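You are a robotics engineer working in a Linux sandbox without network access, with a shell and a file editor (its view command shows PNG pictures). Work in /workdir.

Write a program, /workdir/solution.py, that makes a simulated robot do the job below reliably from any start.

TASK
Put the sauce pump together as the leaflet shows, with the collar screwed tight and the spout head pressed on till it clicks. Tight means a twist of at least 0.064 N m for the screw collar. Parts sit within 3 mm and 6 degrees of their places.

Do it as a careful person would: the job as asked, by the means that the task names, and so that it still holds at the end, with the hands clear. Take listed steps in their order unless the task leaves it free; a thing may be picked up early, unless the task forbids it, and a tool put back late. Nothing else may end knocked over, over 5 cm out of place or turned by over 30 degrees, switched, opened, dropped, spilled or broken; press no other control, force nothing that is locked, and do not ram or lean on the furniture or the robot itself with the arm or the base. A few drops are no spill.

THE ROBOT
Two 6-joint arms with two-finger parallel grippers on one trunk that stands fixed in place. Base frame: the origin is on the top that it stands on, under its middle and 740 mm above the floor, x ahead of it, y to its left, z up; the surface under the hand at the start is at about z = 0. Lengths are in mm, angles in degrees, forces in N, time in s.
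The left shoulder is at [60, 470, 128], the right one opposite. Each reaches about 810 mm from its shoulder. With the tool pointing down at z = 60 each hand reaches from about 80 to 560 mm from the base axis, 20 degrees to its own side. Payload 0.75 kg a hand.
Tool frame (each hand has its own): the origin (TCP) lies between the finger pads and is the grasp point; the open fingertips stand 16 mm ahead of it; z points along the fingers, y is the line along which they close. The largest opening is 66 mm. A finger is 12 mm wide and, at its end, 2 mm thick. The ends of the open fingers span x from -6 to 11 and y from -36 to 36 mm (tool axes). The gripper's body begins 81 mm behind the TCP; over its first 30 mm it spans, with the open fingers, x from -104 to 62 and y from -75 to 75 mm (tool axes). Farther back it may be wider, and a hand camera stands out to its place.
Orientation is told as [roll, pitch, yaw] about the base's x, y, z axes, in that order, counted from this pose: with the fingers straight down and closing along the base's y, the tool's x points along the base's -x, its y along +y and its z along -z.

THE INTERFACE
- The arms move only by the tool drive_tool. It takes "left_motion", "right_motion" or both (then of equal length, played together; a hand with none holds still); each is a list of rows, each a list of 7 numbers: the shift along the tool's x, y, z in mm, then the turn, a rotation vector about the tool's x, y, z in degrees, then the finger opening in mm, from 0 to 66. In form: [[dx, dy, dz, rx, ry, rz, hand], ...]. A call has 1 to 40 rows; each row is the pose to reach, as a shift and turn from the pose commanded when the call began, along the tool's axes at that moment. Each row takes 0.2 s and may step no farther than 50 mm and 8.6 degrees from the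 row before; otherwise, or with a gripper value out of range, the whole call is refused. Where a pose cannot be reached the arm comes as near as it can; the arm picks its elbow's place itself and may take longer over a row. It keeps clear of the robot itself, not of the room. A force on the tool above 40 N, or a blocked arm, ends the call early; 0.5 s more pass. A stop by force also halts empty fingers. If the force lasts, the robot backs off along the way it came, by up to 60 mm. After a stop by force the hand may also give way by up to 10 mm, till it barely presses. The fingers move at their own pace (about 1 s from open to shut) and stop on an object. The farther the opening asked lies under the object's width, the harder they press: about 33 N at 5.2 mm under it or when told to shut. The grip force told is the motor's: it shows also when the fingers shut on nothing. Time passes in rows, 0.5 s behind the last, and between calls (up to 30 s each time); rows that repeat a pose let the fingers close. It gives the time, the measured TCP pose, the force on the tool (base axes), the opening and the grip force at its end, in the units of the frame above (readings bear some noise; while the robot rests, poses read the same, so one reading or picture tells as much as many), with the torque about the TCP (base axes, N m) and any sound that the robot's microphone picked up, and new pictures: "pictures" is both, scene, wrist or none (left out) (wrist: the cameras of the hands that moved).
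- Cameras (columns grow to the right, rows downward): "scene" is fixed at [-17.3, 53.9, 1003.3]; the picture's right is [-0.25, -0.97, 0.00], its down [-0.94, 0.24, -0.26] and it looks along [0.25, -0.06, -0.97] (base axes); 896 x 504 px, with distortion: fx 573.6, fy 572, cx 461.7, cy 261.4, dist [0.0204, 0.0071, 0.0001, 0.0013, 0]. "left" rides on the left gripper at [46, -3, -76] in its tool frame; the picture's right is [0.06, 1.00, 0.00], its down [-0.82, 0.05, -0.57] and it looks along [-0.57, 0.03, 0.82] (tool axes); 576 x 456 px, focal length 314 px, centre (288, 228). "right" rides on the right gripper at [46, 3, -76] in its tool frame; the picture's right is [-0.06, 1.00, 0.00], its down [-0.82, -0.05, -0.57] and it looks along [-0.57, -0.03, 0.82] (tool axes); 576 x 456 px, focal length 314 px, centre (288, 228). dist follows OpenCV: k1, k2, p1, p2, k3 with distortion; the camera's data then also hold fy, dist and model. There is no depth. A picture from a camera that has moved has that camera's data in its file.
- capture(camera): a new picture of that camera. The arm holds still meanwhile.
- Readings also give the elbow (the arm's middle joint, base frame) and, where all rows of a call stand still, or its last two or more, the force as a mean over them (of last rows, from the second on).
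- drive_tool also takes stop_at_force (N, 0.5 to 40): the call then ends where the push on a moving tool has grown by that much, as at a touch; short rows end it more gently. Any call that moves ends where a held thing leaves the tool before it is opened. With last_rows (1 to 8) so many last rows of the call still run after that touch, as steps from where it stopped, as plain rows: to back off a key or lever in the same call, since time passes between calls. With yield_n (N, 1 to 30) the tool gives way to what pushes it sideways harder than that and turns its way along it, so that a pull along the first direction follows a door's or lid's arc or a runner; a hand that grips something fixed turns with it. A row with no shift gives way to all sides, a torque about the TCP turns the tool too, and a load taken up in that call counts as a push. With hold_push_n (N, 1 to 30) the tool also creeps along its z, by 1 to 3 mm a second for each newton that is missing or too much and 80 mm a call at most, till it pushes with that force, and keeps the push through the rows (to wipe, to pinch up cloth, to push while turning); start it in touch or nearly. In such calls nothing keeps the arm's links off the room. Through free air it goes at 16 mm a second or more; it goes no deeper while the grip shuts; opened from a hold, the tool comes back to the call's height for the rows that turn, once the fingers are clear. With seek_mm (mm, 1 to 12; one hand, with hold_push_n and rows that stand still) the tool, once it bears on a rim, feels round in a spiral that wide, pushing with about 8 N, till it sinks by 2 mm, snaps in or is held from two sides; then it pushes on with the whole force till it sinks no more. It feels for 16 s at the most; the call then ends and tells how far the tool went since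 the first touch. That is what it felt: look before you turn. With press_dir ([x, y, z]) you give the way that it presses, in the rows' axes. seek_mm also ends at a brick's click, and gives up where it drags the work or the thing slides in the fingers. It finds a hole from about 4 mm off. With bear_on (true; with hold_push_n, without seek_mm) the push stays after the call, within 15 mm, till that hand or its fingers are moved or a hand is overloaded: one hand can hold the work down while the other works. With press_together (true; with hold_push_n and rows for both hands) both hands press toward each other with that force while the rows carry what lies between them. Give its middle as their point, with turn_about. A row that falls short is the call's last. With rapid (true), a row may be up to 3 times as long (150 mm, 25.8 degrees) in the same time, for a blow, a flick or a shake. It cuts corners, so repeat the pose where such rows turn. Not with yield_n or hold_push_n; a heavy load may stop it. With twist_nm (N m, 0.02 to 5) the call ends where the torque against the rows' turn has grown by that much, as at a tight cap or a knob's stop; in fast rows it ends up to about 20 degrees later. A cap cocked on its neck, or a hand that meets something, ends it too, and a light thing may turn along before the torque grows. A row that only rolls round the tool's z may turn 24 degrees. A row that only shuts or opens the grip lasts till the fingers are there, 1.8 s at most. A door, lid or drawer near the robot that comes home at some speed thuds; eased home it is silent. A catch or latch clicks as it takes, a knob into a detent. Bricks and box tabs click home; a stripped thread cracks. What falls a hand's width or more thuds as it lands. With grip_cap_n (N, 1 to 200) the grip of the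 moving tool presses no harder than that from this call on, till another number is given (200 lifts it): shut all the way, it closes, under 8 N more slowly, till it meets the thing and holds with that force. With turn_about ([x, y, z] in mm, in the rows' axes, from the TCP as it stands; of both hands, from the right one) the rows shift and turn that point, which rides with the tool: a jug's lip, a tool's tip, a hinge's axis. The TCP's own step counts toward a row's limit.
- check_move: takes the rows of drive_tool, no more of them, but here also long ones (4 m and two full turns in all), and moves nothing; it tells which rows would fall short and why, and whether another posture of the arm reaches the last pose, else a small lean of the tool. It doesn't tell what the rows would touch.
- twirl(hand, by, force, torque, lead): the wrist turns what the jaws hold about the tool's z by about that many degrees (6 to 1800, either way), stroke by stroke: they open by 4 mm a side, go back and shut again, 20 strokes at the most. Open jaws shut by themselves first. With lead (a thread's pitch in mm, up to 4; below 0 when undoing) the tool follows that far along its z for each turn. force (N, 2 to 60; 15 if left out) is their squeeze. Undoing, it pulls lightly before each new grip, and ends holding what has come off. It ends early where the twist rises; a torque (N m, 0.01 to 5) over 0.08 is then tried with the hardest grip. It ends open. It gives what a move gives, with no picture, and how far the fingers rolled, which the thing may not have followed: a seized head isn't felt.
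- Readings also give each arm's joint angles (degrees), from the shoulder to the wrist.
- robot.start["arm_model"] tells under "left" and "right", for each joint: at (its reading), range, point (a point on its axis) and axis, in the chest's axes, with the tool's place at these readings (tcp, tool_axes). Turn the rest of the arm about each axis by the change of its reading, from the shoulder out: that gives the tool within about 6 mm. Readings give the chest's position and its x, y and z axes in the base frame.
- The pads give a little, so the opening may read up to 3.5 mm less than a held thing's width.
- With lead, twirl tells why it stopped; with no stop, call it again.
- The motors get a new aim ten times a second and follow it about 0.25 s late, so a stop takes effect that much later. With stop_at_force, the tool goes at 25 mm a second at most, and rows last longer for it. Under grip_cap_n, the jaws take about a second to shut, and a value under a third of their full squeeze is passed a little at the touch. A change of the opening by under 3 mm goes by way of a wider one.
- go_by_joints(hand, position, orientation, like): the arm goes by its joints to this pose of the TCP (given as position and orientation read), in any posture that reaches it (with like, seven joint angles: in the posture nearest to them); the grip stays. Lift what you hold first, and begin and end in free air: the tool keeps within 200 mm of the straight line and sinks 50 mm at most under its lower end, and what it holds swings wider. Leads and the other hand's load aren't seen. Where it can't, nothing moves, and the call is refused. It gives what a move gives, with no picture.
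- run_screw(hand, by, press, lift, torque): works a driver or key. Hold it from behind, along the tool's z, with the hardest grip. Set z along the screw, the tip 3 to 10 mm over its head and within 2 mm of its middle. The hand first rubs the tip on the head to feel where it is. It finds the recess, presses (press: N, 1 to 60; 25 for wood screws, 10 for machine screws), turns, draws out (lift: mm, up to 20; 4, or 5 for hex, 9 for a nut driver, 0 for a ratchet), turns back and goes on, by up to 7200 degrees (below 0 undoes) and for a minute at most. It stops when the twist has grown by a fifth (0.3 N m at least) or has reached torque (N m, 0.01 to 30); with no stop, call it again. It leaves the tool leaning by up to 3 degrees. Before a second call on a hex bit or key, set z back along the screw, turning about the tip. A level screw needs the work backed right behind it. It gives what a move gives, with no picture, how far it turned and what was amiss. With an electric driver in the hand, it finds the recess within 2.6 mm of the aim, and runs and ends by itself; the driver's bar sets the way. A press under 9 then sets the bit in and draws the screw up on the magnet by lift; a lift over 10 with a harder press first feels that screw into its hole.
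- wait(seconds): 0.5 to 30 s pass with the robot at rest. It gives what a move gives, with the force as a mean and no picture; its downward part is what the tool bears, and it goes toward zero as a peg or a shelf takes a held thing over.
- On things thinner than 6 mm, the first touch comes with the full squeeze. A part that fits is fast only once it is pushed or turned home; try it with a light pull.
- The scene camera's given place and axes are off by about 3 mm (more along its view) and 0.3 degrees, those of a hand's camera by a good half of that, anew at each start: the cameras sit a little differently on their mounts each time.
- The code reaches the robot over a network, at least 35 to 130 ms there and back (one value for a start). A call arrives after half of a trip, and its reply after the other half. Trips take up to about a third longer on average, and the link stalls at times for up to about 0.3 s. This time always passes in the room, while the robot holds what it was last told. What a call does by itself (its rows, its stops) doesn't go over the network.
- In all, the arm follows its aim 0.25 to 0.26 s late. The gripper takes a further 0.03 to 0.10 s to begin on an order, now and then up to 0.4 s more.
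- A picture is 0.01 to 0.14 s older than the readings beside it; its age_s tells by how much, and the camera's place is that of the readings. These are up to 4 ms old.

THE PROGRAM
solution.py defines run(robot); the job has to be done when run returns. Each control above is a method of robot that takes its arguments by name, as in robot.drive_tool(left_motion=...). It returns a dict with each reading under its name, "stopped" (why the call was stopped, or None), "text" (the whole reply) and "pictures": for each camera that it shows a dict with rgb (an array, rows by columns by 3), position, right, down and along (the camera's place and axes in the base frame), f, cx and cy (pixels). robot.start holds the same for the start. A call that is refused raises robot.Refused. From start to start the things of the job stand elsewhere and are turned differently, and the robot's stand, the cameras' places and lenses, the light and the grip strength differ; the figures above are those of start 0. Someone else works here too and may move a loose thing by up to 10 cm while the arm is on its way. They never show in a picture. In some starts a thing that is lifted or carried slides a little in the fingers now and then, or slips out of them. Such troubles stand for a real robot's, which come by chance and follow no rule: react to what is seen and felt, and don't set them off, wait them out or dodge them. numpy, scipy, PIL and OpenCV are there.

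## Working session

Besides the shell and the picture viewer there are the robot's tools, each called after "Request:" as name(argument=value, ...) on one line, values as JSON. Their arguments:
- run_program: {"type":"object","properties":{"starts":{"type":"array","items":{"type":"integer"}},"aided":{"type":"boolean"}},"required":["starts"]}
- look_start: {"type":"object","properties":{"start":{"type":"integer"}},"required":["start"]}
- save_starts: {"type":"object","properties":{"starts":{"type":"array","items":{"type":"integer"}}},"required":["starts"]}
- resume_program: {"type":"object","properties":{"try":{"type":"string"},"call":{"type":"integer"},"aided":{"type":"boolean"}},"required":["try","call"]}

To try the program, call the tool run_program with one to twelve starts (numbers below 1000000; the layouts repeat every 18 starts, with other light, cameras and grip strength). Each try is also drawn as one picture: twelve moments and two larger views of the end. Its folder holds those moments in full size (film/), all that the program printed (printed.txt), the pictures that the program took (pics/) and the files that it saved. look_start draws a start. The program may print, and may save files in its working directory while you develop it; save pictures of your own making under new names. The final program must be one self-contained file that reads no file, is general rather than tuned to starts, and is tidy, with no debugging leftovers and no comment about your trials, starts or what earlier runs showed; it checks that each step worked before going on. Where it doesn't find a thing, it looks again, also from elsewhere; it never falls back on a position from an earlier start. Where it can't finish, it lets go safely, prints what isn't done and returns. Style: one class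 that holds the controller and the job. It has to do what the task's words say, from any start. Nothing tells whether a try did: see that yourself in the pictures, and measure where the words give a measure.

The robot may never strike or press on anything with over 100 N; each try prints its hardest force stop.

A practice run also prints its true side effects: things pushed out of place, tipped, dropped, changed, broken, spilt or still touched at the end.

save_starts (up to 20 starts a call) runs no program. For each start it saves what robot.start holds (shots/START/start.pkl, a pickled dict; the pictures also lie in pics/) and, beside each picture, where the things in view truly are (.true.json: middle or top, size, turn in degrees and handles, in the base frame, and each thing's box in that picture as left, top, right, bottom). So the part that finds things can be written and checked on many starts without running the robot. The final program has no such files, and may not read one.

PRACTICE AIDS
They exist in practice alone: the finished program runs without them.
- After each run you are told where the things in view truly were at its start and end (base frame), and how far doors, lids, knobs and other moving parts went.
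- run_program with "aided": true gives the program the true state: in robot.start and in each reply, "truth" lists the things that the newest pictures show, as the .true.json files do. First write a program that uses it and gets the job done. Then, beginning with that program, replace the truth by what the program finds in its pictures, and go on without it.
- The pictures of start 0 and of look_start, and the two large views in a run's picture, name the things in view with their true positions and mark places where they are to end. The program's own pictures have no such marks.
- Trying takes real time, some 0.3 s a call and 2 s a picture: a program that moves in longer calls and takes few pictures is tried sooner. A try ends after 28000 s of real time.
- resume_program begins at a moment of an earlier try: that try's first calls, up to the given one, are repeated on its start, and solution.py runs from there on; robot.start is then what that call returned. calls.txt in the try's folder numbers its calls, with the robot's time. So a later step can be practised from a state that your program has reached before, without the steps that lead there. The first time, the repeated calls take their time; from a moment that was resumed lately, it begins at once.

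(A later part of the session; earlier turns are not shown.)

```bash
cd /workdir && cat src/40_vision.py
```

```text
# ---------------------------------------------------------------- pictures

# One finger at no opening, in tool axes: tip, tip, root, carriage, carriage, back.
FINGER = np.array([[8.83, 0, 16.05], [-1.5, 0, 16.1], [-28.15, 7.1, -60], [-2, 70, -70], [21, 48, -38], [21, 24, -37],
                   [15.85, 22.45, -25]])


def project(view, points):
    """Columns and rows of points in a view, and their depths."""
    local = (points - view.camera[:3, 3]) @ view.camera[:3, :3]
    return local[..., :2] / np.maximum(local[..., 2:], 1.0) * view.focal + view.centre, local[..., 2]


def sample(image, places, method=cv2.INTER_LINEAR):
    """The image's values at a two-dimensional array of places."""
    return cv2.remap(image, places.astype(np.float32), None, method)


def make_view(name, picture, read, joints, gap):
    """A picture without distortion, with the part of it that the fingers leave free."""
    rgb, centre = np.asarray(picture["rgb"], np.uint8), np.array([picture["cx"], picture["cy"]]) - .5
    view = Record(name=name, focal=picture["f"], centre=centre, read=read, joints=joints, gap=gap, maps=None,
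                  jitter=np.zeros(6), fingers=None)
    free = np.full(rgb.shape[:2], 255, np.uint8)
    if name == "scene":
        lens = [np.array([[view.focal, 0, centre[0]], [0, fy, centre[1]], [0, 0, 1]])
                for fy in (picture.get("fy", view.focal), view.focal)]
        rgb, free = (cv2.undistort(image, lens[0], np.asarray(picture.get("dist", np.zeros(5)), float), None, lens[1])
                     for image in (rgb, free))
        axes = Rotation.from_matrix(np.array([picture[key] for key in ("right", "down", "along")]).T).as_matrix()
        view.given = frame(picture["position"], axes)
    else:
        view.camera = MOUNT[name]
        fingers = [(FINGER + Y * gap / 2) * [1, side, 1] for side in (1, -1)]
        for corners in fingers:
            cv2.fillPoly(free, [project(view, corners)[0].round().astype(np.int32)], 0)
        view.fingers = shape(*(line(*np.array(ends)[::side], FROM_DARK, step=1.5)
                               for side, (tip, heel, root, *_, back) in zip((1, -1), fingers)
                               for ends in ((tip, heel), (heel, .6 * heel + .4 * root), (.6 * tip + .4 * back, tip))))
    view.rgb = rgb
    view.free = cv2.erode(free, np.ones((5, 5) if name == "scene" else (15, 15), np.uint8), borderValue=255) > 250
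    view.free[:2] = view.free[-2:] = view.free[:, :2] = view.free[:, -2:] = False
    return view


def in_sight(view, places):
    columns, rows = (np.clip(places[..., k] + .5, 0, view.free.shape[1 - k] - 1).astype(int) for k in (0, 1))
    return view.free[rows, columns]


def set_camera(view, errors):
    """Works out where the tools and the camera truly were when the picture was taken."""
    view.tools, view.twists = {}, {}
    for hand in SIDE:
        motion, view.twists[hand] = arm_error(hand, view.joints[hand], errors[hand])
        view.tools[hand] = motion @ view.read[hand]
    if view.name == "scene":
        view.camera = nudged(view.given, errors["scene"])
    else:
        view.camera = view.tools[view.name] @ nudged(MOUNT[view.name], errors[view.name][MOUNT_ERRORS])
    view.camera = nudged(view.camera, view.jitter)


def place_in(view, body):
    """A body's pose in the base frame; that of a held body is kept in its hand's frame."""
    return view.tools[body.hand] @ body.pose if body.hand else body.pose


def seen_edges(view, body, others=(), pose=None):
    """A body's edges in the base frame that nothing known hides, with their places and normals in the picture."""
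    pose, eye = place_in(view, body) if pose is None else pose, view.camera[:3, 3]
    near_eye = carry(inverse(pose), eye)
    rows = outline(body.shape, near_eye)
    rows = rows[(rows[:, 10] > 0) | ~hidden(body.shape, rows[:, :3], near_eye)]
    rows[:, :3], rows[:, 3:6] = carry(pose, rows[:, :3]), rows[:, 3:6] @ pose[:3, :3].T
    for other in others:
        if other is not body and len(rows):
            back = inverse(place_in(view, other))
            rows = rows[~hidden(other.shape, carry(back, rows[:, :3]), carry(back, eye))]
    places, depths = project(view, rows[:, :3])
    along = project(view, rows[:, :3] + rows[:, 3:6])[0] - places
    rows[:, 9] *= np.minimum(1.0, length(along) * 1.2) * (depths > 20)
    return rows, places, unit(along)[:, ::-1] * [-1, 1]


def edge_profiles(view, body, others, reach):
    """The edges in the picture across each of a body's own, and how these move with a twist of the body."""
    rows, places, normals = seen_edges(view, body, others)
    if body.shape is not view.fingers:
        keep = in_sight(view, places) & (rows[:, 9] > 0) & (rows[:, 10] == 0)
        rows, places, normals = rows[keep], places[keep], normals[keep]
    if len(rows) < 4:
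        return None
    offsets = np.arange(-reach - 2, reach + 3)
    across = places[:, None] + normals[:, None] * offsets[:, None]
    aside = normals[:, None, ::-1] * [1, -1]
    left, middle, right = (sample(view.rgb, across + aside * step, cv2.INTER_CUBIC).astype(np.float32)
                           for step in (-1.2, 0, 1.2))
    colours = (left + middle + right) / 3
    change, crossing = colours[:, 2:] - colours[:, :-2], length(right - left)[:, 1:-1]
    tones = rows[:, None, 6:9]
    contrast = np.where(tones.any(2), (change * tones).sum(2), length(change))
    before, peak, after = contrast[:, :-2], contrast[:, 1:-1], contrast[:, 2:]
    found = offsets[2:-2] + ((after - before) / (2 * np.maximum(2 * peak - before - after, 1e-3))).clip(-.5, .5)
    clear = (peak - .5 * crossing[:, 1:-1]).clip(0) / (colours[:, 2:-2].mean(2) + 60)
    strength = clear ** 2 / (clear ** 2 + .12 ** 2) * (peak > before) * (peak >= after)
    if body.shape is not view.fingers:
        strength *= in_sight(view, across[:, 2:-2])
    depth = (rows[:, :3] - view.camera[:3, 3]) @ view.camera[:3, 2]
    slope = np.c_[normals * view.focal, -((places - view.centre) * normals).sum(1)] / depth[:, None]
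    slope = slope @ view.camera[:3, :3].T
    return Record(found=found, strength=strength, weight=rows[:, 9], places=places, normals=normals,
                  slopes=np.c_[np.radians(np.cross(rows[:, :3], slope)), slope])


def pull(profile, moved, width):
    """How far each edge is drawn by the picture's edges within about width pixels, and how surely."""
    gaps = profile.found - moved[:, None]
    shares = profile.strength / (1 + (gaps / width) ** 2) ** 2
    total = shares.sum(1)
    return (shares * gaps).sum(1) / (total + 1e-9), profile.weight * total / (total + .3)


def twists_about(origin, axes):
    """Twists about the base's origin for turns about these axes through origin and shifts along them."""
    return np.hstack([joint_twists(axes.T, origin, np.zeros(3)), np.vstack([np.zeros((3, 3)), axes])])


def adjust(views, bodies, others, errors, widths, calibrate=False):
    """Moves the bodies, and if asked the errors of arms and cameras, till the outlines lie on the pictures' edges.

    Each body is held to its guess by its spread.  Each picture's camera may be a little off by itself.
    """
    spreads = [body.spread for body in bodies] + [JITTER] * len(views)
    names = list(errors) if calibrate else []
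    spreads += [SCENE_SPREAD if name == "scene" else ERROR_SPREAD for name in names]
    ends = np.cumsum([0] + [len(spread) for spread in spreads])
    slots = [slice(*ends[k:k + 2]) for k in range(len(spreads))]
    view_slots, error_slots = slots[len(bodies):], dict(zip(names, slots[len(bodies) + len(views):]))
    prior = np.concatenate(spreads) ** -2.0
    for width in widths:
        terms = []
        for view, view_slot in zip(views, view_slots):
            eye = view.camera[:3, 3]
            fingers = [Record(shape=view.fingers, hand=view.name, pose=np.eye(4))] * (calibrate and bool(view.fingers))
            for body, slot in zip(bodies + fingers, slots[:len(bodies)] + [None]):
                profile = edge_profiles(view, body, others if slot else (), int(2.5 * width + 2))
                if profile is None:
                    continue
                links = np.zeros((6, ends[-1]))
                links[:, view_slot] = -twists_about(eye, np.eye(3)) * (body.hand != view.name)
                if slot:
                    axes = view.tools[body.hand][:3, :3] if body.hand else np.eye(3)
                    links[:, slot] = twists_about(place_in(view, body)[:3, 3], axes)
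                if calibrate and view.name == "scene":
                    links[:, error_slots["scene"]] = -twists_about(eye, np.eye(3))
                elif calibrate:
                    mount = twists_about(eye, view.tools[view.name][:3, :3])
                    links[:, error_slots[view.name]] = -np.c_[view.twists[view.name] * (not body.hand), mount]
                used = links.any(0).nonzero()[0]
                terms.append((profile, used, profile.slopes @ links[:, used], body))
        strayed = np.concatenate([step_between(body.guess, body.pose) for body in bodies]
                                 + [view.jitter for view in views] + [errors[name] for name in names])
        step = np.zeros(ends[-1])
        for _ in range(4):
            stiffness, force = np.diag(prior), -prior * (strayed + step)
            for profile, used, slopes, _body in terms:
                gaps, sureness = pull(profile, slopes @ step[used], width)
                weights = sureness * min(1.0, 60 / profile.weight.sum()) / max(width, 1.0) ** 2 * 2
                stiffness[np.ix_(used, used)] += slopes.T @ (slopes * weights[:, None])
                force[used] += slopes.T @ (weights * gaps)
            step += 1.4 * np.linalg.solve(stiffness, force)
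        for body, slot in zip(bodies, slots):
            body.pose = nudged(body.pose, step[slot])
        for name in names:
            errors[name] = errors[name] + step[error_slots[name]]
        for view, slot in zip(views, view_slots):
            view.jitter = view.jitter + step[slot]
            set_camera(view, errors)
    doubt = np.sqrt(np.diag(np.linalg.inv(stiffness)))
    for body, slot in zip(bodies, slots):
        mine = [(pull(profile, slopes @ step[used], 1.0)[1].sum(), profile.weight.sum())
                for profile, used, slopes, owner in terms if owner is body]
        matched, body.seen = np.sum(mine, 0) if mine else (0.0, 0.0)
        body.match, body.doubt = matched / (body.seen + 3), doubt[slot]


def colour_maps(image):
    """How surely each pixel is red, green, grey (against the wood's tint), and as plain as table or tray."""
    r, g, b = np.moveaxis(image + 5, 2, 0)
    wood = (r > 1.08 * g) & (r < 1.4 * g) & (g > 1.12 * b) & (g > 90)
    bluer = b / r - (np.median((b / r)[wood]) if wood.sum() > 2000 else .66)
    red, green, grey = np.clip([(r / g - 1.35) / .3, np.minimum(.92 - r / g, .94 - b / g) / .06,
                                np.minimum(r / g - .84, bluer - .04) / .06], 0, 1)
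    return [red, green, grey, 1 - np.maximum(red, grey)]


def edge_maps(view):
    """For eight directions, how clear an edge of that direction lies near each pixel; then the colour maps."""
    if view.maps is None:
        image = cv2.GaussianBlur(view.rgb.astype(np.float32), (0, 0), .7)
        right, down = (cv2.Sobel(image, cv2.CV_32F, *order, scale=.25) for order in ((1, 0), (0, 1)))
        xx, xy, yy = ((first * second).sum(2) for first, second in ((right, right), (right, down), (down, down)))
        power = (xx + yy) / (cv2.blur(image.mean(2), (5, 5)) + 60) ** 2
        clear, double = power / (power + .15 ** 2) * view.free, np.arctan2(2 * xy, xx - yy)
        maps = [clear * np.cos(double - k * np.pi / 4).clip(0) for k in range(8)]
        maps = [cv2.GaussianBlur(cv2.dilate(one.astype(np.float32), np.ones((2, 2))), (0, 0), .8) for one in maps]
        view.maps = (255 * np.array(maps + colour_maps(image)) * view.free).astype(np.uint8)
    return view.maps


def sweep(view, rows, normals, origin, steps):
    """For each small step of these edges about origin, the weight that finds an edge and the weight in sight."""
    if not len(rows):
        return np.zeros((2, len(steps)))
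    local, arm = carry(inverse(view.camera), rows[:, :3]), rows[:, :3] - origin
    moves = np.concatenate([np.radians(np.cross(np.eye(3)[:, None], arm)), np.eye(3)[:, None] + 0 * arm])
    moves = np.moveaxis(moves @ view.camera[:3, :3], 2, 0).astype(np.float32)
    x, y, z = steps.astype(np.float32) @ moves + local.T[:, None].astype(np.float32)
    scale, (height, width) = view.focal / np.maximum(z, 1), view.free.shape
    pixels = ((y * scale + view.centre[1] + .5).clip(0, height - 1).astype(np.int32) * width
              + (x * scale + view.centre[0] + .5).clip(0, width - 1).astype(np.int32))
    bins = np.round(np.arctan2(normals[:, 1], normals[:, 0]) / np.pi * 8).astype(np.int32) % 8
    bins = np.maximum(bins, rows[:, 10].astype(np.int32))
    weight = rows[:, 9].astype(np.float32)
    return np.array([edge_maps(view).take(pixels + bins * height * width) @ weight / 255,
                     view.free.take(pixels) @ weight])


def grid(*ranges):
    """All steps within the six half ranges, each given with its spacing as a pair, or as 0."""
    axes = [np.arange(-(one[0] // one[1]), one[0] // one[1] + 1) * one[1] if one else [0.0] for one in ranges]
    return np.stack(np.meshgrid(*axes, indexing="ij"), -1).reshape(-1, 6)


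def search(views, body, others, steps, stride=1):
    """Moves the body by the step that lays it best on the pictures; gives a score for that."""
    found, seen = total = np.zeros((2, len(steps)))
    for view in views:
        origin, axes = place_in(view, body)[:3, 3], view.tools[body.hand][:3, :3] if body.hand else np.eye(3)
        place, depth = project(view, origin)
        if depth > 20 and (abs(place - view.centre) < view.centre + 100 * view.focal / depth).all():
            rows, _, normals = seen_edges(view, body, others)
            turned = (steps.reshape(-1, 3) @ axes.T).reshape(-1, 6)
            total += stride * sweep(view, rows[::stride], normals[::stride], origin, turned)
    scores = (found - .3 * seen) / np.sqrt(seen + 30)
    body.pose = nudged(body.pose, steps[scores.argmax()])
    return scores.max()


def search_from(poses, views, body, others, steps, stride=1):
    """Searches from each of these poses and leaves the body where it lies best; gives the score there."""
    tries = []
    for pose in poses:
        body.pose = pose
        tries.append((search(views, body, others, steps, stride), body.pose))
    score, body.pose = max(tries, key=lambda one: one[0])
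    return score


def colours_seen(views, body, others):
    """For each colour, the weight of a body's marked points that show it, and the weight of those in sight."""
    total = np.full((4, 2), .1)
    for view in views:
        rows, _, normals = seen_edges(view, body, others)
        for colour in set(rows[:, 10]) - {0}:
            chosen = rows[:, 10] == colour
            total[int(colour) - RED] += sweep(view, rows[chosen], normals[chosen], 0, np.zeros((1, 6)))[:, 0]
    return total.T


def shades(view, pose, height, *radii):
    """The picture's brightness round circles about a pose's axis, one row for each."""
    points = np.multiply.outer(radii, ring(8, 0)[:, :3] / 8) + height * Z
    return sample(view.rgb, project(view, carry(pose, points))[0]).mean(2)


def shows_inside(view, barrel, name):
    """Whether a picture down the barrel shows the ball's glint, or the spring's top coil round its dark core."""
    wall, flange, core = (np.median(shades(view, barrel, *circles)) for circles in ((100, 12), (86, 20), (63, 5, 6, 7)))
    glint = np.percentile(shades(view, barrel, 16, 1, 2, 3, 4, 5), 92)
    coil = np.median(shades(view, barrel, 63, 9, 10, 11, 12, 13).max(0))
    return glint > 2 * wall if name == "ball" else coil > max(3 * core, .8 * glint) and wall < .8 * flange


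def best_turn(view, bodies, others):
    """The turn of the camera that lays these bodies best on its picture, and the weight of edges then found."""
    rows, places, normals = (np.concatenate(one) for one in zip(*(seen_edges(view, body, others) for body in bodies)))
    near = (rows[:, 9] > .4) & (rows[:, 10] == 0) & (abs(places - view.centre) < view.centre + 40).all(1)
    steps = grid((7, .5), (7, .5), (6, 1.5), 0, 0, 0)
    steps[:, :3] = steps[:, :3] @ view.camera[:3, :3].T
    found, seen = sweep(view, rows[near], normals[near], view.camera[:3, 3], steps)
    best = np.argmax(found - .15 * seen)
    return -steps[best], found[best]


def rough_errors(views, bodies, others):
    """A first estimate of an arm's errors, from how far each of its pictures looks aside."""
    slopes, offsets = [], []
    for view in views:
        turn, found = best_turn(view, bodies, others)
        if found > 25:
            eye, axes = view.camera[:3, 3], view.camera[:3, :3]
            twists = np.c_[view.twists[view.name], twists_about(eye, np.eye(3)) @ turn]
            ahead = np.radians(np.cross(twists[:3].T, eye + 250 * axes[:, 2])).T + twists[3:]
            seen = np.vstack([3 * axes[:, 2] @ twists[:3], axes[:, :2].T @ ahead])
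            slopes.append(seen[:, :-1])
            offsets.append(seen[:, -1])
    errors, weights = np.zeros(len(ERROR_SPREAD)), np.ones(len(slopes))
    for _ in range(10 * bool(slopes)):
        stiffness = np.einsum("n,nij,nik->jk", weights, slopes, slopes) + np.diag(9 / ERROR_SPREAD[:14] ** 2)
        errors[:14] = np.linalg.solve(stiffness, np.einsum("n,nij,ni->j", weights, slopes, offsets))
        weights = 1 / (1 + (length(np.array(slopes) @ errors[:14] - offsets) / 5) ** 2)
    return errors


JITTER = np.array([.08, .08, .08, .4, .4, .4])
SCENE_SPREAD = np.array([.3, .3, .3, 3, 3, 4])
```

```bash
cd /workdir && cat src/50_job.py
```

```text
# ---------------------------------------------------------------- the hands and the job's measures

# What the joints' commands must lead by: always, and in the direction in which they move.
SAG = np.array([0, -.95, -.4, 0, -.12, 0])
FRICTION = np.array([.2, .65, .45, .25, .25, .15])
RUN_UP = np.array([.6, -.9, -.7, .7, .8, .7])
LOWEST_JOINTS, HIGHEST_JOINTS = np.array([-165, -90, 22, -100, 8, -168]), np.array([165, 66, 160, 100, 120, 168])
ELBOW_OVERHANG = 78.0
PARK = {hand: frame([300, 440 * side, 260], pointing(0)) for hand, side in SIDE.items()}
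OTHER = {"left": "right", "right": "left"}
OPEN = 66.0

# The hand as balls in tool axes (x, y, z, radius); a finger's y counts from its inner face.
FINGER_BALLS = np.array([[0, 1, 14.5, 1.6], [7.3, 1, 14.5, 1.6], [-1, 3.5, 7, 3.5], [7, 3.5, 7, 3.5], [-3, 6, -2, 5],
                         [7, 6, -2, 5], [-7, 11, -14, 8], [8, 11, -14, 8], [-12, 15, -30, 11], [11, 15, -30, 11],
                         [-15, 19, -48, 14], [14, 19, -48, 14], [0, 20, -68, 16]])
PALM_BALLS = np.array([[0, y, -88, 22] for y in range(-60, 61, 24)] + [[50, 0, -82, 15], [32, 0, -84, 10]]
                      + [[x, y, z, 22] for x, z in ((-92, -116), (-65, -125)) for y in (-12, 12)]
                      + [[0, 0, z, 42] for z in (-125, -165, -205)])
PINCH = np.array([3.6, 0, 9.0])

# Where a part may be pinched: height on its axis, width there, and the tool's leans from that axis.
# The earlier ways are the better ones.
PINCHES = {"lid": [(21.5, 49.6, (0, 10, 20))],
           "barrel": [(95.5, 31, (0, 12, 25)), (50, 32, (45, 60))],
           "ball": [(9.5, 16, (0, 15, 30, 45))],
           "spring": [(21.5, 24.6, (0, 12, 25)), (29, 24.6, (0, 12, 25)), (22, 24.6, (45, 60))],
           "plunger": [(68, 11.6, (0, 12, 25)), (40, 11.6, (45, 60))],
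           "collar": [(10, 42, (0, 15, 30))],
           "head": [(23, 33.7, (0, 12, 25))]}

# The parts in the leaflet's order: what each goes on, the height of its foot on that, and its turns that fit;
# then, counted from that seat, the heights at which it enters and at which the hand lets it go.
FITS = {"lid": Record(base="jar", seat=77, turns=(0, 180), entry=8, release=0, lean=10),
        "barrel": Record(base="lid", seat=-53, turns=range(0, 360, 30), entry=82, release=0, lean=12),
        "ball": Record(base="barrel", seat=4, turns=range(0, 360, 30), entry=98, release=100, lean=30),
        "spring": Record(base="barrel", seat=28, turns=range(0, 360, 30), entry=74, release=63, lean=12),
        "plunger": Record(base="barrel", seat=64, turns=range(0, 360, 30), entry=38, release=0, lean=12),
        "collar": Record(base="plunger", seat=25, turns=range(0, 360, 30), entry=61, release=7, lean=0),
        "head": Record(base="plunger", seat=71.3, turns=(-90,), entry=15, release=0, lean=12)}
# How a part may have come to rest other than upright: its axis' tilt and its roll about that axis.
TUMBLES = {"barrel": [(84.5, 0)], "spring": [(90, 0)], "plunger": [(95.5, 0)], "collar": [(180, 0), (90, 0)],
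           "head": [(180, 0), (90, 80), (90, -80)]}
LARGE, SMALL = ("lid", "lid tray", "parts tray", "jar"), ("collar", "head", "barrel", "plunger", "spring", "ball")
TABLE, BEHIND_TABLE = np.array([[-70, -440], [550, 440]]), np.array([[420, -250], [720, 350]])
LEAST_MATCH, SURE_MATCH, ATTEMPTS = .33, .42, 7
# Where the left hand looks to see its half of the table, and from which turn and pitch.
SURVEY = ((270, 300, 20, 25), (270, 300, -70, 5), (130, 240, -50, 20), (60, 150, 0, 15), (250, 110, -70, 15),
          (270, 100, 20, -5), (300, 60, -10, 30), (300, 130, 100, 10), (420, 220, 30, 10))
FLOORS = {"lid tray": ((83, 128), 4.0), "parts tray": ((83, 128), 4.0), "lid": ((98, 58), 11.8)}
SQUARE_DEPTH, SPRING_FLATS, THREAD_PITCH, TIGHT_TWIST = 15.0, 10, 3.0, .12
HOPS = [0 * X] + [radius * rot(Z * turn) @ X for radius, first in ((1.3, 0), (2.5, 30))
                  for turn in first + np.array([180, 0, 120, 300, 240, 60])]
HELD = (.7, 1, 1, .7, .4, .7)
DROPPED = ("ball", "spring")


def within_limits(joints):
    """Whether the arm can take these joint angles with its elbow still over the table."""
    if joints is None or (joints < LOWEST_JOINTS).any() or (joints > HIGHEST_JOINTS).any():
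        return False
    swing, shoulder = np.radians(joints[:2])
    return (UPPER_ARM[0] * np.cos(shoulder) + UPPER_ARM[2] * np.sin(shoulder)) * np.sin(swing) > -ELBOW_OVERHANG


def looking_at(point, yaw, pitch, distance):
    """The tool's pose from which the hand's camera sees the point between the fingertips."""
    axes = pointing(yaw, pitch)
    return frame(point - axes @ (np.array([46, 0, -76]) + distance * unit(np.array([-.5, 0, .87]))), axes)


def hand_balls(gap):
    finger = FINGER_BALLS + [0, gap / 2, 0, 0]
    return np.vstack([np.stack([finger, finger * [1, -1, 1, 1]], 1).reshape(-1, 4), PALM_BALLS])


def hand_bottom(pose):
    balls = hand_balls(OPEN)
    return (carry(pose, balls[:, :3])[:, 2] - balls[:, 3]).min()


def extremes(form, pose):
    """The lowest and the highest point of a shape in this pose."""
    heights = [carry(pose, form.ball * Z)[2] + side * form.ball for side in (1, -1)] * bool(form.ball)
    for low, high in form.blocks:
        reach = abs(pose[2, :3]) @ (high - low) / 2
        heights += [carry(pose, (low + high) / 2)[2] + side * reach for side in (1, -1)]
    for part in form.rods:
        reach = part.radius * np.sqrt(max(0.0, 1 - (pose[2, :3] @ part.axis) ** 2))
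        heights += [carry(pose, part.start + part.axis * along)[2] + side * reach
                    for along in (0, part.span) for side in (1, -1)]
    return min(heights), max(heights)


def resting(name, tilt=0, roll=0, turns=(0,)):
    """Poses in which a thing rests on the table with its middle over the origin."""
    pose = frame(axes=rot(Y * tilt) @ rot(Z * roll)) @ frame(-Z * np.mean(extremes(SHAPES[name], frame())))
    return [upright(-Z * extremes(SHAPES[name], pose)[0], turn) @ pose for turn in turns]


def rests(name, fallen):
    """The poses with which to scan the table for a thing, and those to try at the likeliest places."""
    if name not in SMALL:
        every = resting(name, -61, 0, range(-30, 30, 2)) if name == "leaflet" else resting(name, 0, 0, range(0, 180, 3))
        every = [shifted(pose, 4 * Z * (name == "lid")) for pose in every]
        return every[::2], every
    first = [frame(), frame(7 * Z)] if name == "ball" else [frame()]
    every = resting(name, turns=range(0, 360, 10)) if name == "head" else list(first)
    for tilt, roll in TUMBLES.get(name, ()):
        if fallen or tilt == 180:
            poses = resting(name, tilt, roll, range(0, 360, 10) if name == "head" or tilt < 180 else (0,))
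            first, every = first + poses[::2] * (tilt < 180), every + poses
    return first, every


def backed(pose, distance):
    return shifted(pose, -distance * pose[:3, 2])


def middle_of(body):
    return carry(body.pose, Z * np.mean(extremes(body.shape, frame())))


def around(place, reach):
    return place[:2] + np.array([[-reach], [reach]])


def spread_of(body, height=1.0):
    """How far a thing at rest may be from its guess: turns, then shifts."""
    tilt = .1 if abs(body.pose[2, 2]) > .999 else 3
    return tilt, tilt, 3, 5, 5, height


def body_of(name, pose, spread=(.1, .1, 3, 5, 5, .3)):
    return Record(name=name, shape=SHAPES[name], pose=pose, guess=pose, spread=np.array(spread, float), hand=None,
                  match=0.0, seen=0.0, lost=False)


class PumpJob:
    """The controller and the job.  A step that goes wrong raises RuntimeError, and is then begun anew."""

    def __init__(self, robot):
        self.robot = robot
        self.errors = {"left": 0 * ERROR_SPREAD, "right": 0 * ERROR_SPREAD, "scene": 0 * SCENE_SPREAD}
        self.things, self.fixtures, self.built = {}, {"stand": body_of("stand", frame())}, ["jar"]
        self.heard, self.failed_grasps, self.setbacks, self.fitter, self.tight = "", [], 0, "left", False
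        self.note(robot.start)
        self.command = dict(self.read)
        self.goal = dict(self.joints)
        self.way = {hand: np.zeros(6) for hand in SIDE}
        self.trim = {hand: np.zeros(6) for hand in SIDE}
        self.opening = {hand: OPEN for hand in SIDE}

    # ------------------------------------------------------------ readings and pictures

    def note(self, reply):
        self.reply = reply
        self.heard += str(reply.get("heard") or "")
        self.read = {hand: frame(reply[hand + "_position"], Rotation.from_euler(
            "xyz", reply[hand + "_orientation"], degrees=True).as_matrix() @ DOWN) for hand in SIDE}
        self.joints = {hand: np.array(reply[hand + "_joint angles"], float)[[0, 1, 3, 4, 5, 6]] for hand in SIDE}
        return reply

    def tool(self, hand):
        return arm_error(hand, self.joints[hand], self.errors[hand])[0] @ self.read[hand]

    def gap(self, hand):
        return self.reply[hand + "_finger_gap"]

    def look(self, camera):
        if camera in SIDE:
            reply, gap = self.drive(camera, self.leading(camera, [self.goal[camera]]), "wrist"), self.gap(camera)
        else:
            reply, gap = self.robot.capture(camera=camera), None
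        view = make_view(camera, reply["pictures"][camera], self.read, self.joints, gap)
        set_camera(view, self.errors)
        return view

    def held(self, hand):
        return next((body for body in self.things.values() if body.hand == hand), None)

    def world_pose(self, body):
        return self.tool(body.hand) @ body.pose if body.hand else body.pose

    def solids(self):
        return [body for body in self.things.values() if body.shape is not TRAY and not body.lost]

    # ------------------------------------------------------------ moving

    def joints_to(self, hand, pose):
        """The readings at which the tool truly has this pose, or None if the arm can't take it."""
        joints = joints_for(hand, shifted(pose, -25 * unit(pose[:3, 3] - SHOULDER[hand])))
        for _ in range(3):
            if joints is not None:
                joints = joints_for(hand, inverse(arm_error(hand, joints, self.errors[hand])[0]) @ pose)
        return joints if within_limits(joints) else None

    def reach(self, hand, pose):
        joints = self.joints_to(hand, pose)
        if joints is None:
            raise RuntimeError("a pose was out of reach")
        return joints

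    def restart_from_readings(self, hand):
        self.command[hand], self.goal[hand], self.way[hand] = self.read[hand], self.joints[hand], np.zeros(6)

    def reset_aim(self, hand):
        """Makes the pose that the arm is told known again; the hand has to be in free air."""
        position, orientation, joints = (self.reply[f"{hand}_{key}"] for key in ("position", "orientation", "joint angles"))
        self.restart_from_readings(hand)
        self.trim[hand] = np.zeros(6)
        self.note(self.robot.go_by_joints(hand=hand, position=np.add(position, 8 * Z).tolist(), orientation=orientation,
                                          like=joints))
        self.command[hand] = shifted(self.command[hand], 8 * Z)

    def drive(self, hand, commands, pictures="none", **options):
        """Plays commanded joint angles, one row each or more where the step is long."""
        poses = [self.command[hand]]
        for joints in commands:
            last, step = poses[-1], step_between(poses[-1], chain(hand, joints)[0])
            count = int(max(length(step[:3]) / 8, length(step[3:]) / 46)) + 1
            poses += [nudged(last, step * k / count) for k in range(1, count + 1)]
        for first in range(1, len(poses), 40):
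            steps = [inverse(self.command[hand]) @ pose for pose in poses[first:first + 40]]
            rows = [[*step[:3, 3].tolist(), *rotvec(step).tolist(), self.opening[hand]] for step in steps]
            self.note(self.robot.drive_tool(**{hand + "_motion": rows}, pictures=pictures, **options))
            self.command[hand] = poses[first + len(rows) - 1]
            if self.reply["stopped"]:
                self.restart_from_readings(hand)
                raise RuntimeError(self.reply["stopped"])
        return self.reply

    def leading(self, hand, path):
        """The commands that make the joints follow this path against their friction."""
        commands = []
        for joints in path:
            change = (joints - self.goal[hand]) / .06
            self.way[hand] = (self.way[hand] + change * (abs(change) > .15)).clip(-1, 1)
            self.goal[hand] = joints
            commands.append(joints + SAG + self.trim[hand] + FRICTION * self.way[hand])
        return commands

    def line_to(self, hand, start, end, pace):
        """Joint angles along a straight line of the tool, at most pace mm apart."""
        first, last = chain(hand, start)[0][:3, 3], chain(hand, end)[0][:3, 3]
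        count = int(max(length(last - first) / pace, length(end - start) / min(6.0, pace / 2))) + 1
        path = []
        for share in np.arange(1, count) / count:
            between = start + share * (end - start)
            straight = joints_for(hand, frame(first + share * (last - first), chain(hand, between)[0][:3, :3]))
            path.append(straight if within_limits(straight) and abs(straight - between).max() < 40 else between)
        return path + [end]

    def move(self, hand, *poses, pace=32.0):
        """Takes the tool along straight lines through these poses."""
        path = [self.goal[hand]]
        for pose in poses:
            path += self.line_to(hand, path[-1], self.reach(hand, pose), pace)
        self.drive(hand, self.leading(hand, path[1:] + path[-1:]))

    def settle(self, hand, pose, tolerance=.5):
        """Brings the tool exactly to a pose in free air; each try comes from a little above and aside."""
        end = self.reach(hand, pose)
        for gain in (.9, .6, .6, .6, .6):
            path = self.line_to(hand, self.goal[hand], end + RUN_UP, 25)
            commands = self.leading(hand, path + [end + RUN_UP * share for share in (1, .7, .4, .15, 0, 0)])
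            self.way[hand][[0, 3, 5]] = 0
            self.drive(hand, commands + self.leading(hand, [end]))
            miss = step_between(self.tool(hand), pose)
            miss = max(length(miss[3:5]), abs(miss[5]) / 2, length(miss[:3]))
            if miss < tolerance:
                return
            self.trim[hand] = (self.trim[hand] + gain * (end - self.joints[hand])).clip(-1.5, 1.5)
        if miss > 4:
            self.reset_aim(hand)
            raise RuntimeError("the hand didn't get to its pose")

    def grip(self, hand, opening):
        self.opening[hand] = float(min(opening, OPEN))
        self.drive(hand, self.leading(hand, [self.goal[hand]]))

    def ceiling(self, start, end):
        """The height above which nothing stands between two places, even if a loose part was moved meanwhile."""
        way = np.linspace(start[:2], end[:2], 20)
        return max([105.0 * ("barrel" not in self.built), 40.0]
                   + [extremes(body.shape, body.pose)[1] for body in self.things.values() if not body.hand
                      and (body.name not in self.built or length(way - body.pose[:2, 3]).min() < 190)])

    def climb(self, hand, pose, height):
        """Poses from this one up to a height: straight up where the arm can, and away from the camera's pole."""
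        poses = [pose]
        while poses[-1][2, 3] < height - 3:
            up = shifted(poses[-1], Z * min(30.0, height - poses[-1][2, 3]))
            outward = (up[:3, 3] - SHOULDER[hand]) * [1, 1, 0]
            aside = (shifted(up, unit(outward) * np.sign(350 - length(outward)) * by) for by in range(0, 160, 6))
            poses.append(next((one for one in aside if self.joints_to(hand, one) is not None), up))
        clear = shifted(poses[-1], X * (150 - poses[-1][0, 3]))
        return poses + [clear] * bool(length(poses[-1][:2, 3]) < 150 and self.joints_to(hand, clear) is not None)

    def go_over(self, hand, pose):
        """Goes up till hand and load clear everything, across, and down to the pose."""
        here, load = chain(hand, self.goal[hand])[0], self.held(hand)
        here = arm_error(hand, self.goal[hand], self.errors[hand])[0] @ here
        hanging = max(one[2, 3] - min(hand_bottom(one), extremes(load.shape, one @ load.pose)[0] if load else np.inf)
                      for one in (here, pose))
        height = self.ceiling(here[:3, 3], pose[:3, 3]) + 20 + hanging
        self.move(hand, *self.climb(hand, here, height)[1:], *self.climb(hand, pose, height)[::-1])
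        miss = step_between(self.tool(hand), pose)
        if length(miss[:3]) > 5 or length(miss[3:]) > 16:
            self.reset_aim(hand)
            raise RuntimeError("the arm fell short")

    def park(self, hand):
        if length(self.tool(hand)[:3, 3] - PARK[hand][:3, 3]) > 50:
            self.go_over(hand, PARK[hand])

    # ------------------------------------------------------------ planning

    def floor_at(self, places, part=None):
        """The height of what a part would stand on at these places."""
        heights = 0.0 * places[..., 2]
        for name, (half_size, top) in FLOORS.items():
            body = self.things.get(name)
            if body and body is not part and not body.hand and not body.lost:
                inside = (abs(carry(inverse(body.pose), places)[..., :2]) < half_size).all(-1)
                heights = np.maximum(heights, inside * (top + body.pose[2, 3] * (name == "lid")))
        return heights

    def room(self, poses, gap, without=()):
        """The least room that the hand has in these poses, counted more strictly for its bulky parts."""
        balls = hand_balls(gap)
        centres = np.array([carry(pose, balls[:, :3]) for pose in poses])
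        margins = balls[:, 3] + (-balls[:, 2] / 12).clip(0, 6)
        rooms = [20 * ((centres[..., 2] - margins).min() - self.floor_at(poses[0][:3, 3]))]
        for body in (*self.things.values(), *self.fixtures.values()):
            if body.name not in without and not body.hand and not body.lost:
                gaps = clearance(body.shape, carry(inverse(body.pose), centres)) - margins
                rooms.append(gaps.min() * (2 if body.shape is TRAY else 1))
        return min(rooms)

    def strain(self, hand, pose):
        """A cost for how awkward a pose is for the arm; infinite where it can't take it."""
        joints = joints_for(hand, pose)
        if joints is None or not 45 < joints[2] < 115 or joints[4] > 105:
            joints = self.joints_to(hand, pose)
        if not within_limits(joints) or joints[2] < 30 or abs(joints[5]) > 160:
            return np.inf
        return (max(0.0, 50 - joints[2]) / 14) ** 2 + (joints[5] / 110) ** 4 + (joints[3] / 50) ** 2

    def grasps(self, part, most_lean):
        """Ways to take a part with the jaws level: the tool's pose in the part's frame, the width, a cost."""
        for rank, (height, width, leans) in enumerate(PINCHES[part.name]):
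            for lean in {side * one for one in leans for side in (1, -1) if one <= most_lean}:
                for turn in range(0, 360, 90 if part.name == "lid" else 15):
                    grasp = frame(height * Z, pointing(turn, lean)) @ frame(-PINCH)
                    taking = part.pose @ grasp
                    if abs(taking[2, 1]) > .3 or taking[2, 2] > -.45 or part.name == "head" and abs(wrap(turn, 180)) > 45:
                        continue
                    failures = sum(length(step_between(taking, other)) < 25 for other in self.failed_grasps)
                    yield grasp, width, 2 * rank + abs(lean) / 8 + 10 * abs(taking[2, 1]) + 5 * failures

    def plan(self, part, goals, most_lean, headroom):
        """The easiest hand, grasp and goal with which to take a part to one of the goals, or None."""
        best, options = Record(cost=100.0, hand=None), []
        for grasp, width, cost in self.grasps(part, most_lean):
            for hand in SIDE:
                taking = part.pose @ grasp
                strain = sum(self.strain(hand, one) for one in (taking, backed(taking, 45), shifted(taking, 30 * Z))) / 2
                options.append((cost + strain, hand, grasp, width))
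        for cost, hand, grasp, width in sorted(options, key=lambda option: option[0]):
            if cost >= best.cost:
                break
            way = [backed(part.pose @ grasp, back) for back in (0, 20, 45)]
            way += [shifted(way[-1], Z * up) for up in (30, 60, 100)]
            spare, room = max(((spare, self.room(way, min(OPEN, width + spare), [part.name])) for spare in (22, 14, 8)),
                              key=lambda one: min(one[1], 8) + one[0] / 5)
            if room < .5:
                continue
            cost += (22 - spare) / 5 + 12 / (room + .5)
            for goal, extra in goals:
                if cost + extra < best.cost and length(goal[:2, 3] - SHOULDER[hand][:2]) < 680:
                    way = [goal @ grasp, shifted(goal @ grasp, Z * headroom), backed(goal @ grasp, 45)]
                    total = cost + extra + self.strain(hand, way[1]) * (3 if headroom else 1)
                    if total < best.cost and self.strain(hand, way[0]) + self.strain(hand, way[2]) < np.inf:
                        total += 12 / max(.01, self.room(way, width + 14, [part.name, *self.built * (headroom > 0)]))
                        if total < best.cost:
                            best = Record(cost=total, hand=hand, grasp=grasp, goal=goal, width=width, spare=spare)
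        return best if best.hand else None

    def free_spots(self, part):
        """The roomiest places to stand a part on that both arms reach, each with a cost."""
        spots = np.array([[x, y, 0.0] for x in range(110, 420, 10) for y in range(-100, 110, 10)])
        spots[:, 2] = self.floor_at(spots, part)
        worth = np.full(len(spots), 70.0)
        for other in (*self.things.values(), *self.fixtures.values()):
            if other is not part and not other.lost:
                gaps = clearance(other.shape, carry(inverse(self.world_pose(other)), spots + 5 * Z))
                worth = np.minimum(worth, 3 * (gaps - 22) if other.shape is TRAY else gaps - 20)
        farthest = np.max([length(spots[:, :2] - SHOULDER[hand][:2]) for hand in SIDE], 0)
        worth -= .8 * (farthest - 515).clip(0)
        for _ in range(6):
            spot = spots[worth.argmax()]
            yield spot, (70 - worth.max()) / 12
            worth[length(spots - spot) < 35] = -np.inf
```

```bash
cd /workdir && cat src/60_find.py
```

```text
    # ------------------------------------------------------------ looking about

    def view_from(self, hand, point, turn, pitch, distance):
        """A list of one picture of a point, from about this turn off the arm's own direction; empty if none can be had."""
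        options, top, yaw = [], self.ceiling(point, point) + 12, heading(point - SHOULDER[hand]) + turn
        for more_turn in range(-180, 180, 20):
            for lean in (0, -15, 15, -30, -45):
                poses = (looking_at(point, yaw + more_turn, pitch + lean, distance + more) for more in range(0, 160, 30))
                pose = next((pose for pose in poses if hand_bottom(pose) > top), None)
                if pose is not None:
                    options.append((abs(more_turn) / 30 + abs(lean) / 12 + self.strain(hand, pose) / 2, pose))
        for cost, pose in sorted(options, key=lambda option: option[0]):
            if cost < np.inf and self.room([pose], OPEN) > 20 and self.joints_to(hand, pose) is not None:
                return [self.view_at(hand, pose)]
        return []

    def view_at(self, hand, pose):
        self.park(OTHER[hand])
        self.opening[hand] = OPEN
        self.go_over(hand, pose)
        return self.look(hand)

    def views_of(self, point, turns, pitch, distance, hand=None):
        """Pictures of a point from several sides, by the nearest empty hand."""
        hand = hand or min(SIDE, key=lambda one: length(point - SHOULDER[one]) + 1000 * bool(self.held(one)))
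        return [view for turn in turns for view in self.view_from(hand, point, turn, pitch, distance)]

    def survey(self, more_turn=0):
        """Pictures of the whole table, from both hands and, with the arms out of its way, the scene camera."""
        views = []
        for hand, side in SIDE.items():
            for x, y, turn, pitch in SURVEY if not self.held(hand) else ():
                views += self.view_from(hand, np.array([x, side * y, 30.0]), side * (turn + more_turn), pitch, 270)
            self.park(hand)
        return [self.look("scene")] + views

    # ------------------------------------------------------------ finding things

    def refine(self, views, bodies, spread, steps=None):
        """Fits bodies to these pictures, after a search over steps for the first of them."""
        if steps is not None:
            search(views, bodies[0], self.solids(), steps)
        for body in bodies:
            body.guess, body.spread = body.pose, np.array(spread, float)
        adjust(views, bodies, self.solids(), self.errors, (3, 2, 1.5, 1, 1))

    def ground(self, part):
        """Takes a part that seems to lean, float or sink a little as resting squarely on what is under it."""
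        if tilt_of(part.pose) < 2:
            part.pose = upright(part.pose[:3, 3], yaw_of(part.pose))
        above = extremes(part.shape, part.pose)[0] - self.floor_at(middle_of(part), part)
        if above < 3.5:
            part.pose = shifted(part.pose, -above * Z)

    def taken(self, name, place):
        """Whether something that is already known stands where this thing would be."""
        for other in (*self.things.values(), *self.fixtures.values()):
            if other.name != name and not other.lost and not other.hand:
                local = carry(inverse(other.pose), place + 6 * Z)
                if other.shape is TRAY:
                    if SHAPES[name] is TRAY and length(local) < 150:
                        return True
                elif (name, other.name) != ("lid tray", "lid") and clearance(other.shape, local) < 4:
                    return True
        return False

    def scan(self, views, name, area, fallen=False):
        """The likeliest poses of a thing within an area of the table, best first."""
        (first, every), probe, hits = rests(name, fallen), body_of(name, frame()), []
        step = 2.5 if name in SMALL else 4
        steps = grid(0, 0, 0, (12 * step, step), (12 * step, step), 0)
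        (west, south), (east, north) = area + [[12 * step], [12 * step]]
        for centre in np.mgrid[west:east:25 * step, south:north:25 * step, :1].reshape(3, -1).T:
            steps[:, 5] = self.floor_at(steps[:, 3:] + centre) if name in SMALL else 0
            for pose in first:
                probe.pose = shifted(pose, centre)
                hits.append((search(views, probe, (), steps, 2), probe.pose[:3, 3] - pose[:3, 3]))
        places, found = [], []
        for hit, place in sorted(hits, key=lambda hit: -hit[0]):
            if len(places) == 10 or places and hit < .3 * found[0][0] - 1:
                break
            if all(length(place - other) > 12 for other in places) and not self.taken(name, place):
                places.append(place)
                body, poses = body_of(name, frame()), [shifted(pose, place) for pose in every]
                found.append((search_from(poses, views, body, self.solids(), grid(0, 0, 0, (6, 1), (6, 1), 0)), body))
        found = [body for _, body in sorted(found, key=lambda hit: -hit[0])[:4]]
        for body in found:
            self.refine(views, [body], spread_of(body, 3))
            body.match *= min(1.0, .3 + np.divide(*colours_seen(views, body, self.solids())).min())
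        return sorted(found, key=lambda body: -body.match * body.seen / (body.seen + 30))

    def find(self, name, views, area=TABLE, fallen=False):
        """Looks for a thing in these pictures, and takes closer ones where it is in doubt; tells if it was found."""
        for body in self.scan(views, name, area, fallen)[:3]:
            if .25 < body.match and (body.match < SURE_MATCH or body.seen < 120 or name in SMALL and tilt_of(body.pose) > 9):
                closer = self.views_of(middle_of(body), (-50, 50), 5, 190 if name in SMALL else 280)
                body = next(iter(closer and self.scan(closer, name, around(middle_of(body), 25), fallen)), body)
            if body.match > LEAST_MATCH:
                self.things[name] = body
                self.ground(body)
                return True
        return False

    def find_again(self, name):
        """Looks for a thing about where it was last known, then all over the table."""
        if name in self.things:
            place = middle_of(self.things[name]) * [1, 1, 0]
            views = self.views_of(place + 30 * Z, (-70, 0, 70), 15, 290)
            if any(self.find(name, views, around(place, 150), fallen) for fallen in (False, True)):
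                return
        views = self.survey(self.setbacks % 3 * 25 - 25)
        if not any(self.find(name, views, TABLE, fallen) for fallen in (False, True)):
            raise RuntimeError(f"the {name} wasn't found")

    def calibrate(self, views):
        """Works out the errors of both arms and all cameras from the large things' outlines."""
        large, hiding = [self.things[name] for name in LARGE if name in self.things], self.solids()
        self.errors.update({hand: 0 * ERROR_SPREAD for hand in SIDE})
        for view in views:
            set_camera(view, self.errors)
        for hand in SIDE:
            self.errors[hand] = rough_errors([view for view in views if view.name == hand], large, hiding)
        for view in views:
            set_camera(view, self.errors)
        for body in large:
            body.pose = upright([*body.pose[:2, 3], rests(body.name, False)[0][0][2, 3]], yaw_of(body.pose))
            body.guess, body.spread = body.pose, np.array(spread_of(body, .3))
        adjust(views, large, hiding, self.errors, (6, 5, 4, 3, 2, 1.5, 1, 1), True)

    def find_large(self, views, least):
        """Looks in these pictures for the large things that aren't known yet; tells whether any turned up."""
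        known = len(self.things)
        for name in LARGE:
            if name not in self.things and (name != "lid tray" or "lid" in self.things):
                area = around(self.things["lid"].pose[:3, 3], 90) if name == "lid tray" else TABLE
                self.things.update({name: body for body in self.scan(views, name, area)[:1] if body.match > least})
        return len(self.things) > known

    def face_label(self, views):
        """Turns the jar's frame so that its label faces along -y."""
        jar = self.things["jar"]
        for more_turns in ((-80, 0, 80), (-130, 130), ()):
            sides = [body_of("label", jar.pose @ upright(0 * Z, turn)) for turn in (0, 180)]
            reds = [colours_seen(views, side, self.solids())[0, 0] for side in sides]
            if max(reds) > 25 + 4 * min(reds):
                jar.pose = sides[np.argmax(reds)].pose
                return
            views = views + self.views_of(middle_of(jar), more_turns, -15, 280)
        raise RuntimeError("the jar's label wasn't found")

    def get_to_know_table(self):
        """Finds the large things, calibrates the arms against them, and finds the leaflet and the small parts."""
        self.things = {}
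        views = self.survey(self.setbacks % 3 * 25)
        for view in views[self.setbacks % 2:]:
            self.find_large([view], .28 if view.name == "scene" else .5)
        for _ in range(2 * bool(self.things)):
            self.calibrate(views)
            self.things = {name: body for name, body in self.things.items() if body.match > SURE_MATCH}
            if not self.find_large(views, LEAST_MATCH):
                break
        if "jar" not in self.things or "lid" not in self.things:
            raise RuntimeError("the jar or the lid wasn't found")
        for body in self.scan(views, "leaflet", BEHIND_TABLE)[:1]:
            self.fixtures.update({"leaflet": body} if body.match > SURE_MATCH else {})
        missing = [name for name in SMALL if not self.find(name, views)]
        self.face_label(views)
        for name in missing:
            if name not in self.things:
                self.find_again(name)

    def find_pump_again(self):
        """Finds the jar, or the lid on it, after it was moved; what is in it has gone along."""
        jar, top = self.things["jar"], self.things[self.built[min(1, len(self.built) - 1)]]
        before = top.pose
        for name in self.built:
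            self.things[name].lost = True
        views = self.views_of(middle_of(jar), (-70, 0, 70), 5, 320)
        best, poses = body_of(top.name, before), [before @ upright(0 * Z, turn) for turn in range(-84, 90, 6)]
        search_from(poses, views, best, (), grid(0, 0, (2, 2), (120, 3), (120, 3), 0), 2)
        self.refine(views, [best], spread_of(best))
        if best.match < LEAST_MATCH:
            raise RuntimeError("the jar wasn't found")
        for name in self.built:
            self.things[name].pose, self.things[name].lost = best.pose @ inverse(before) @ self.things[name].pose, False
```

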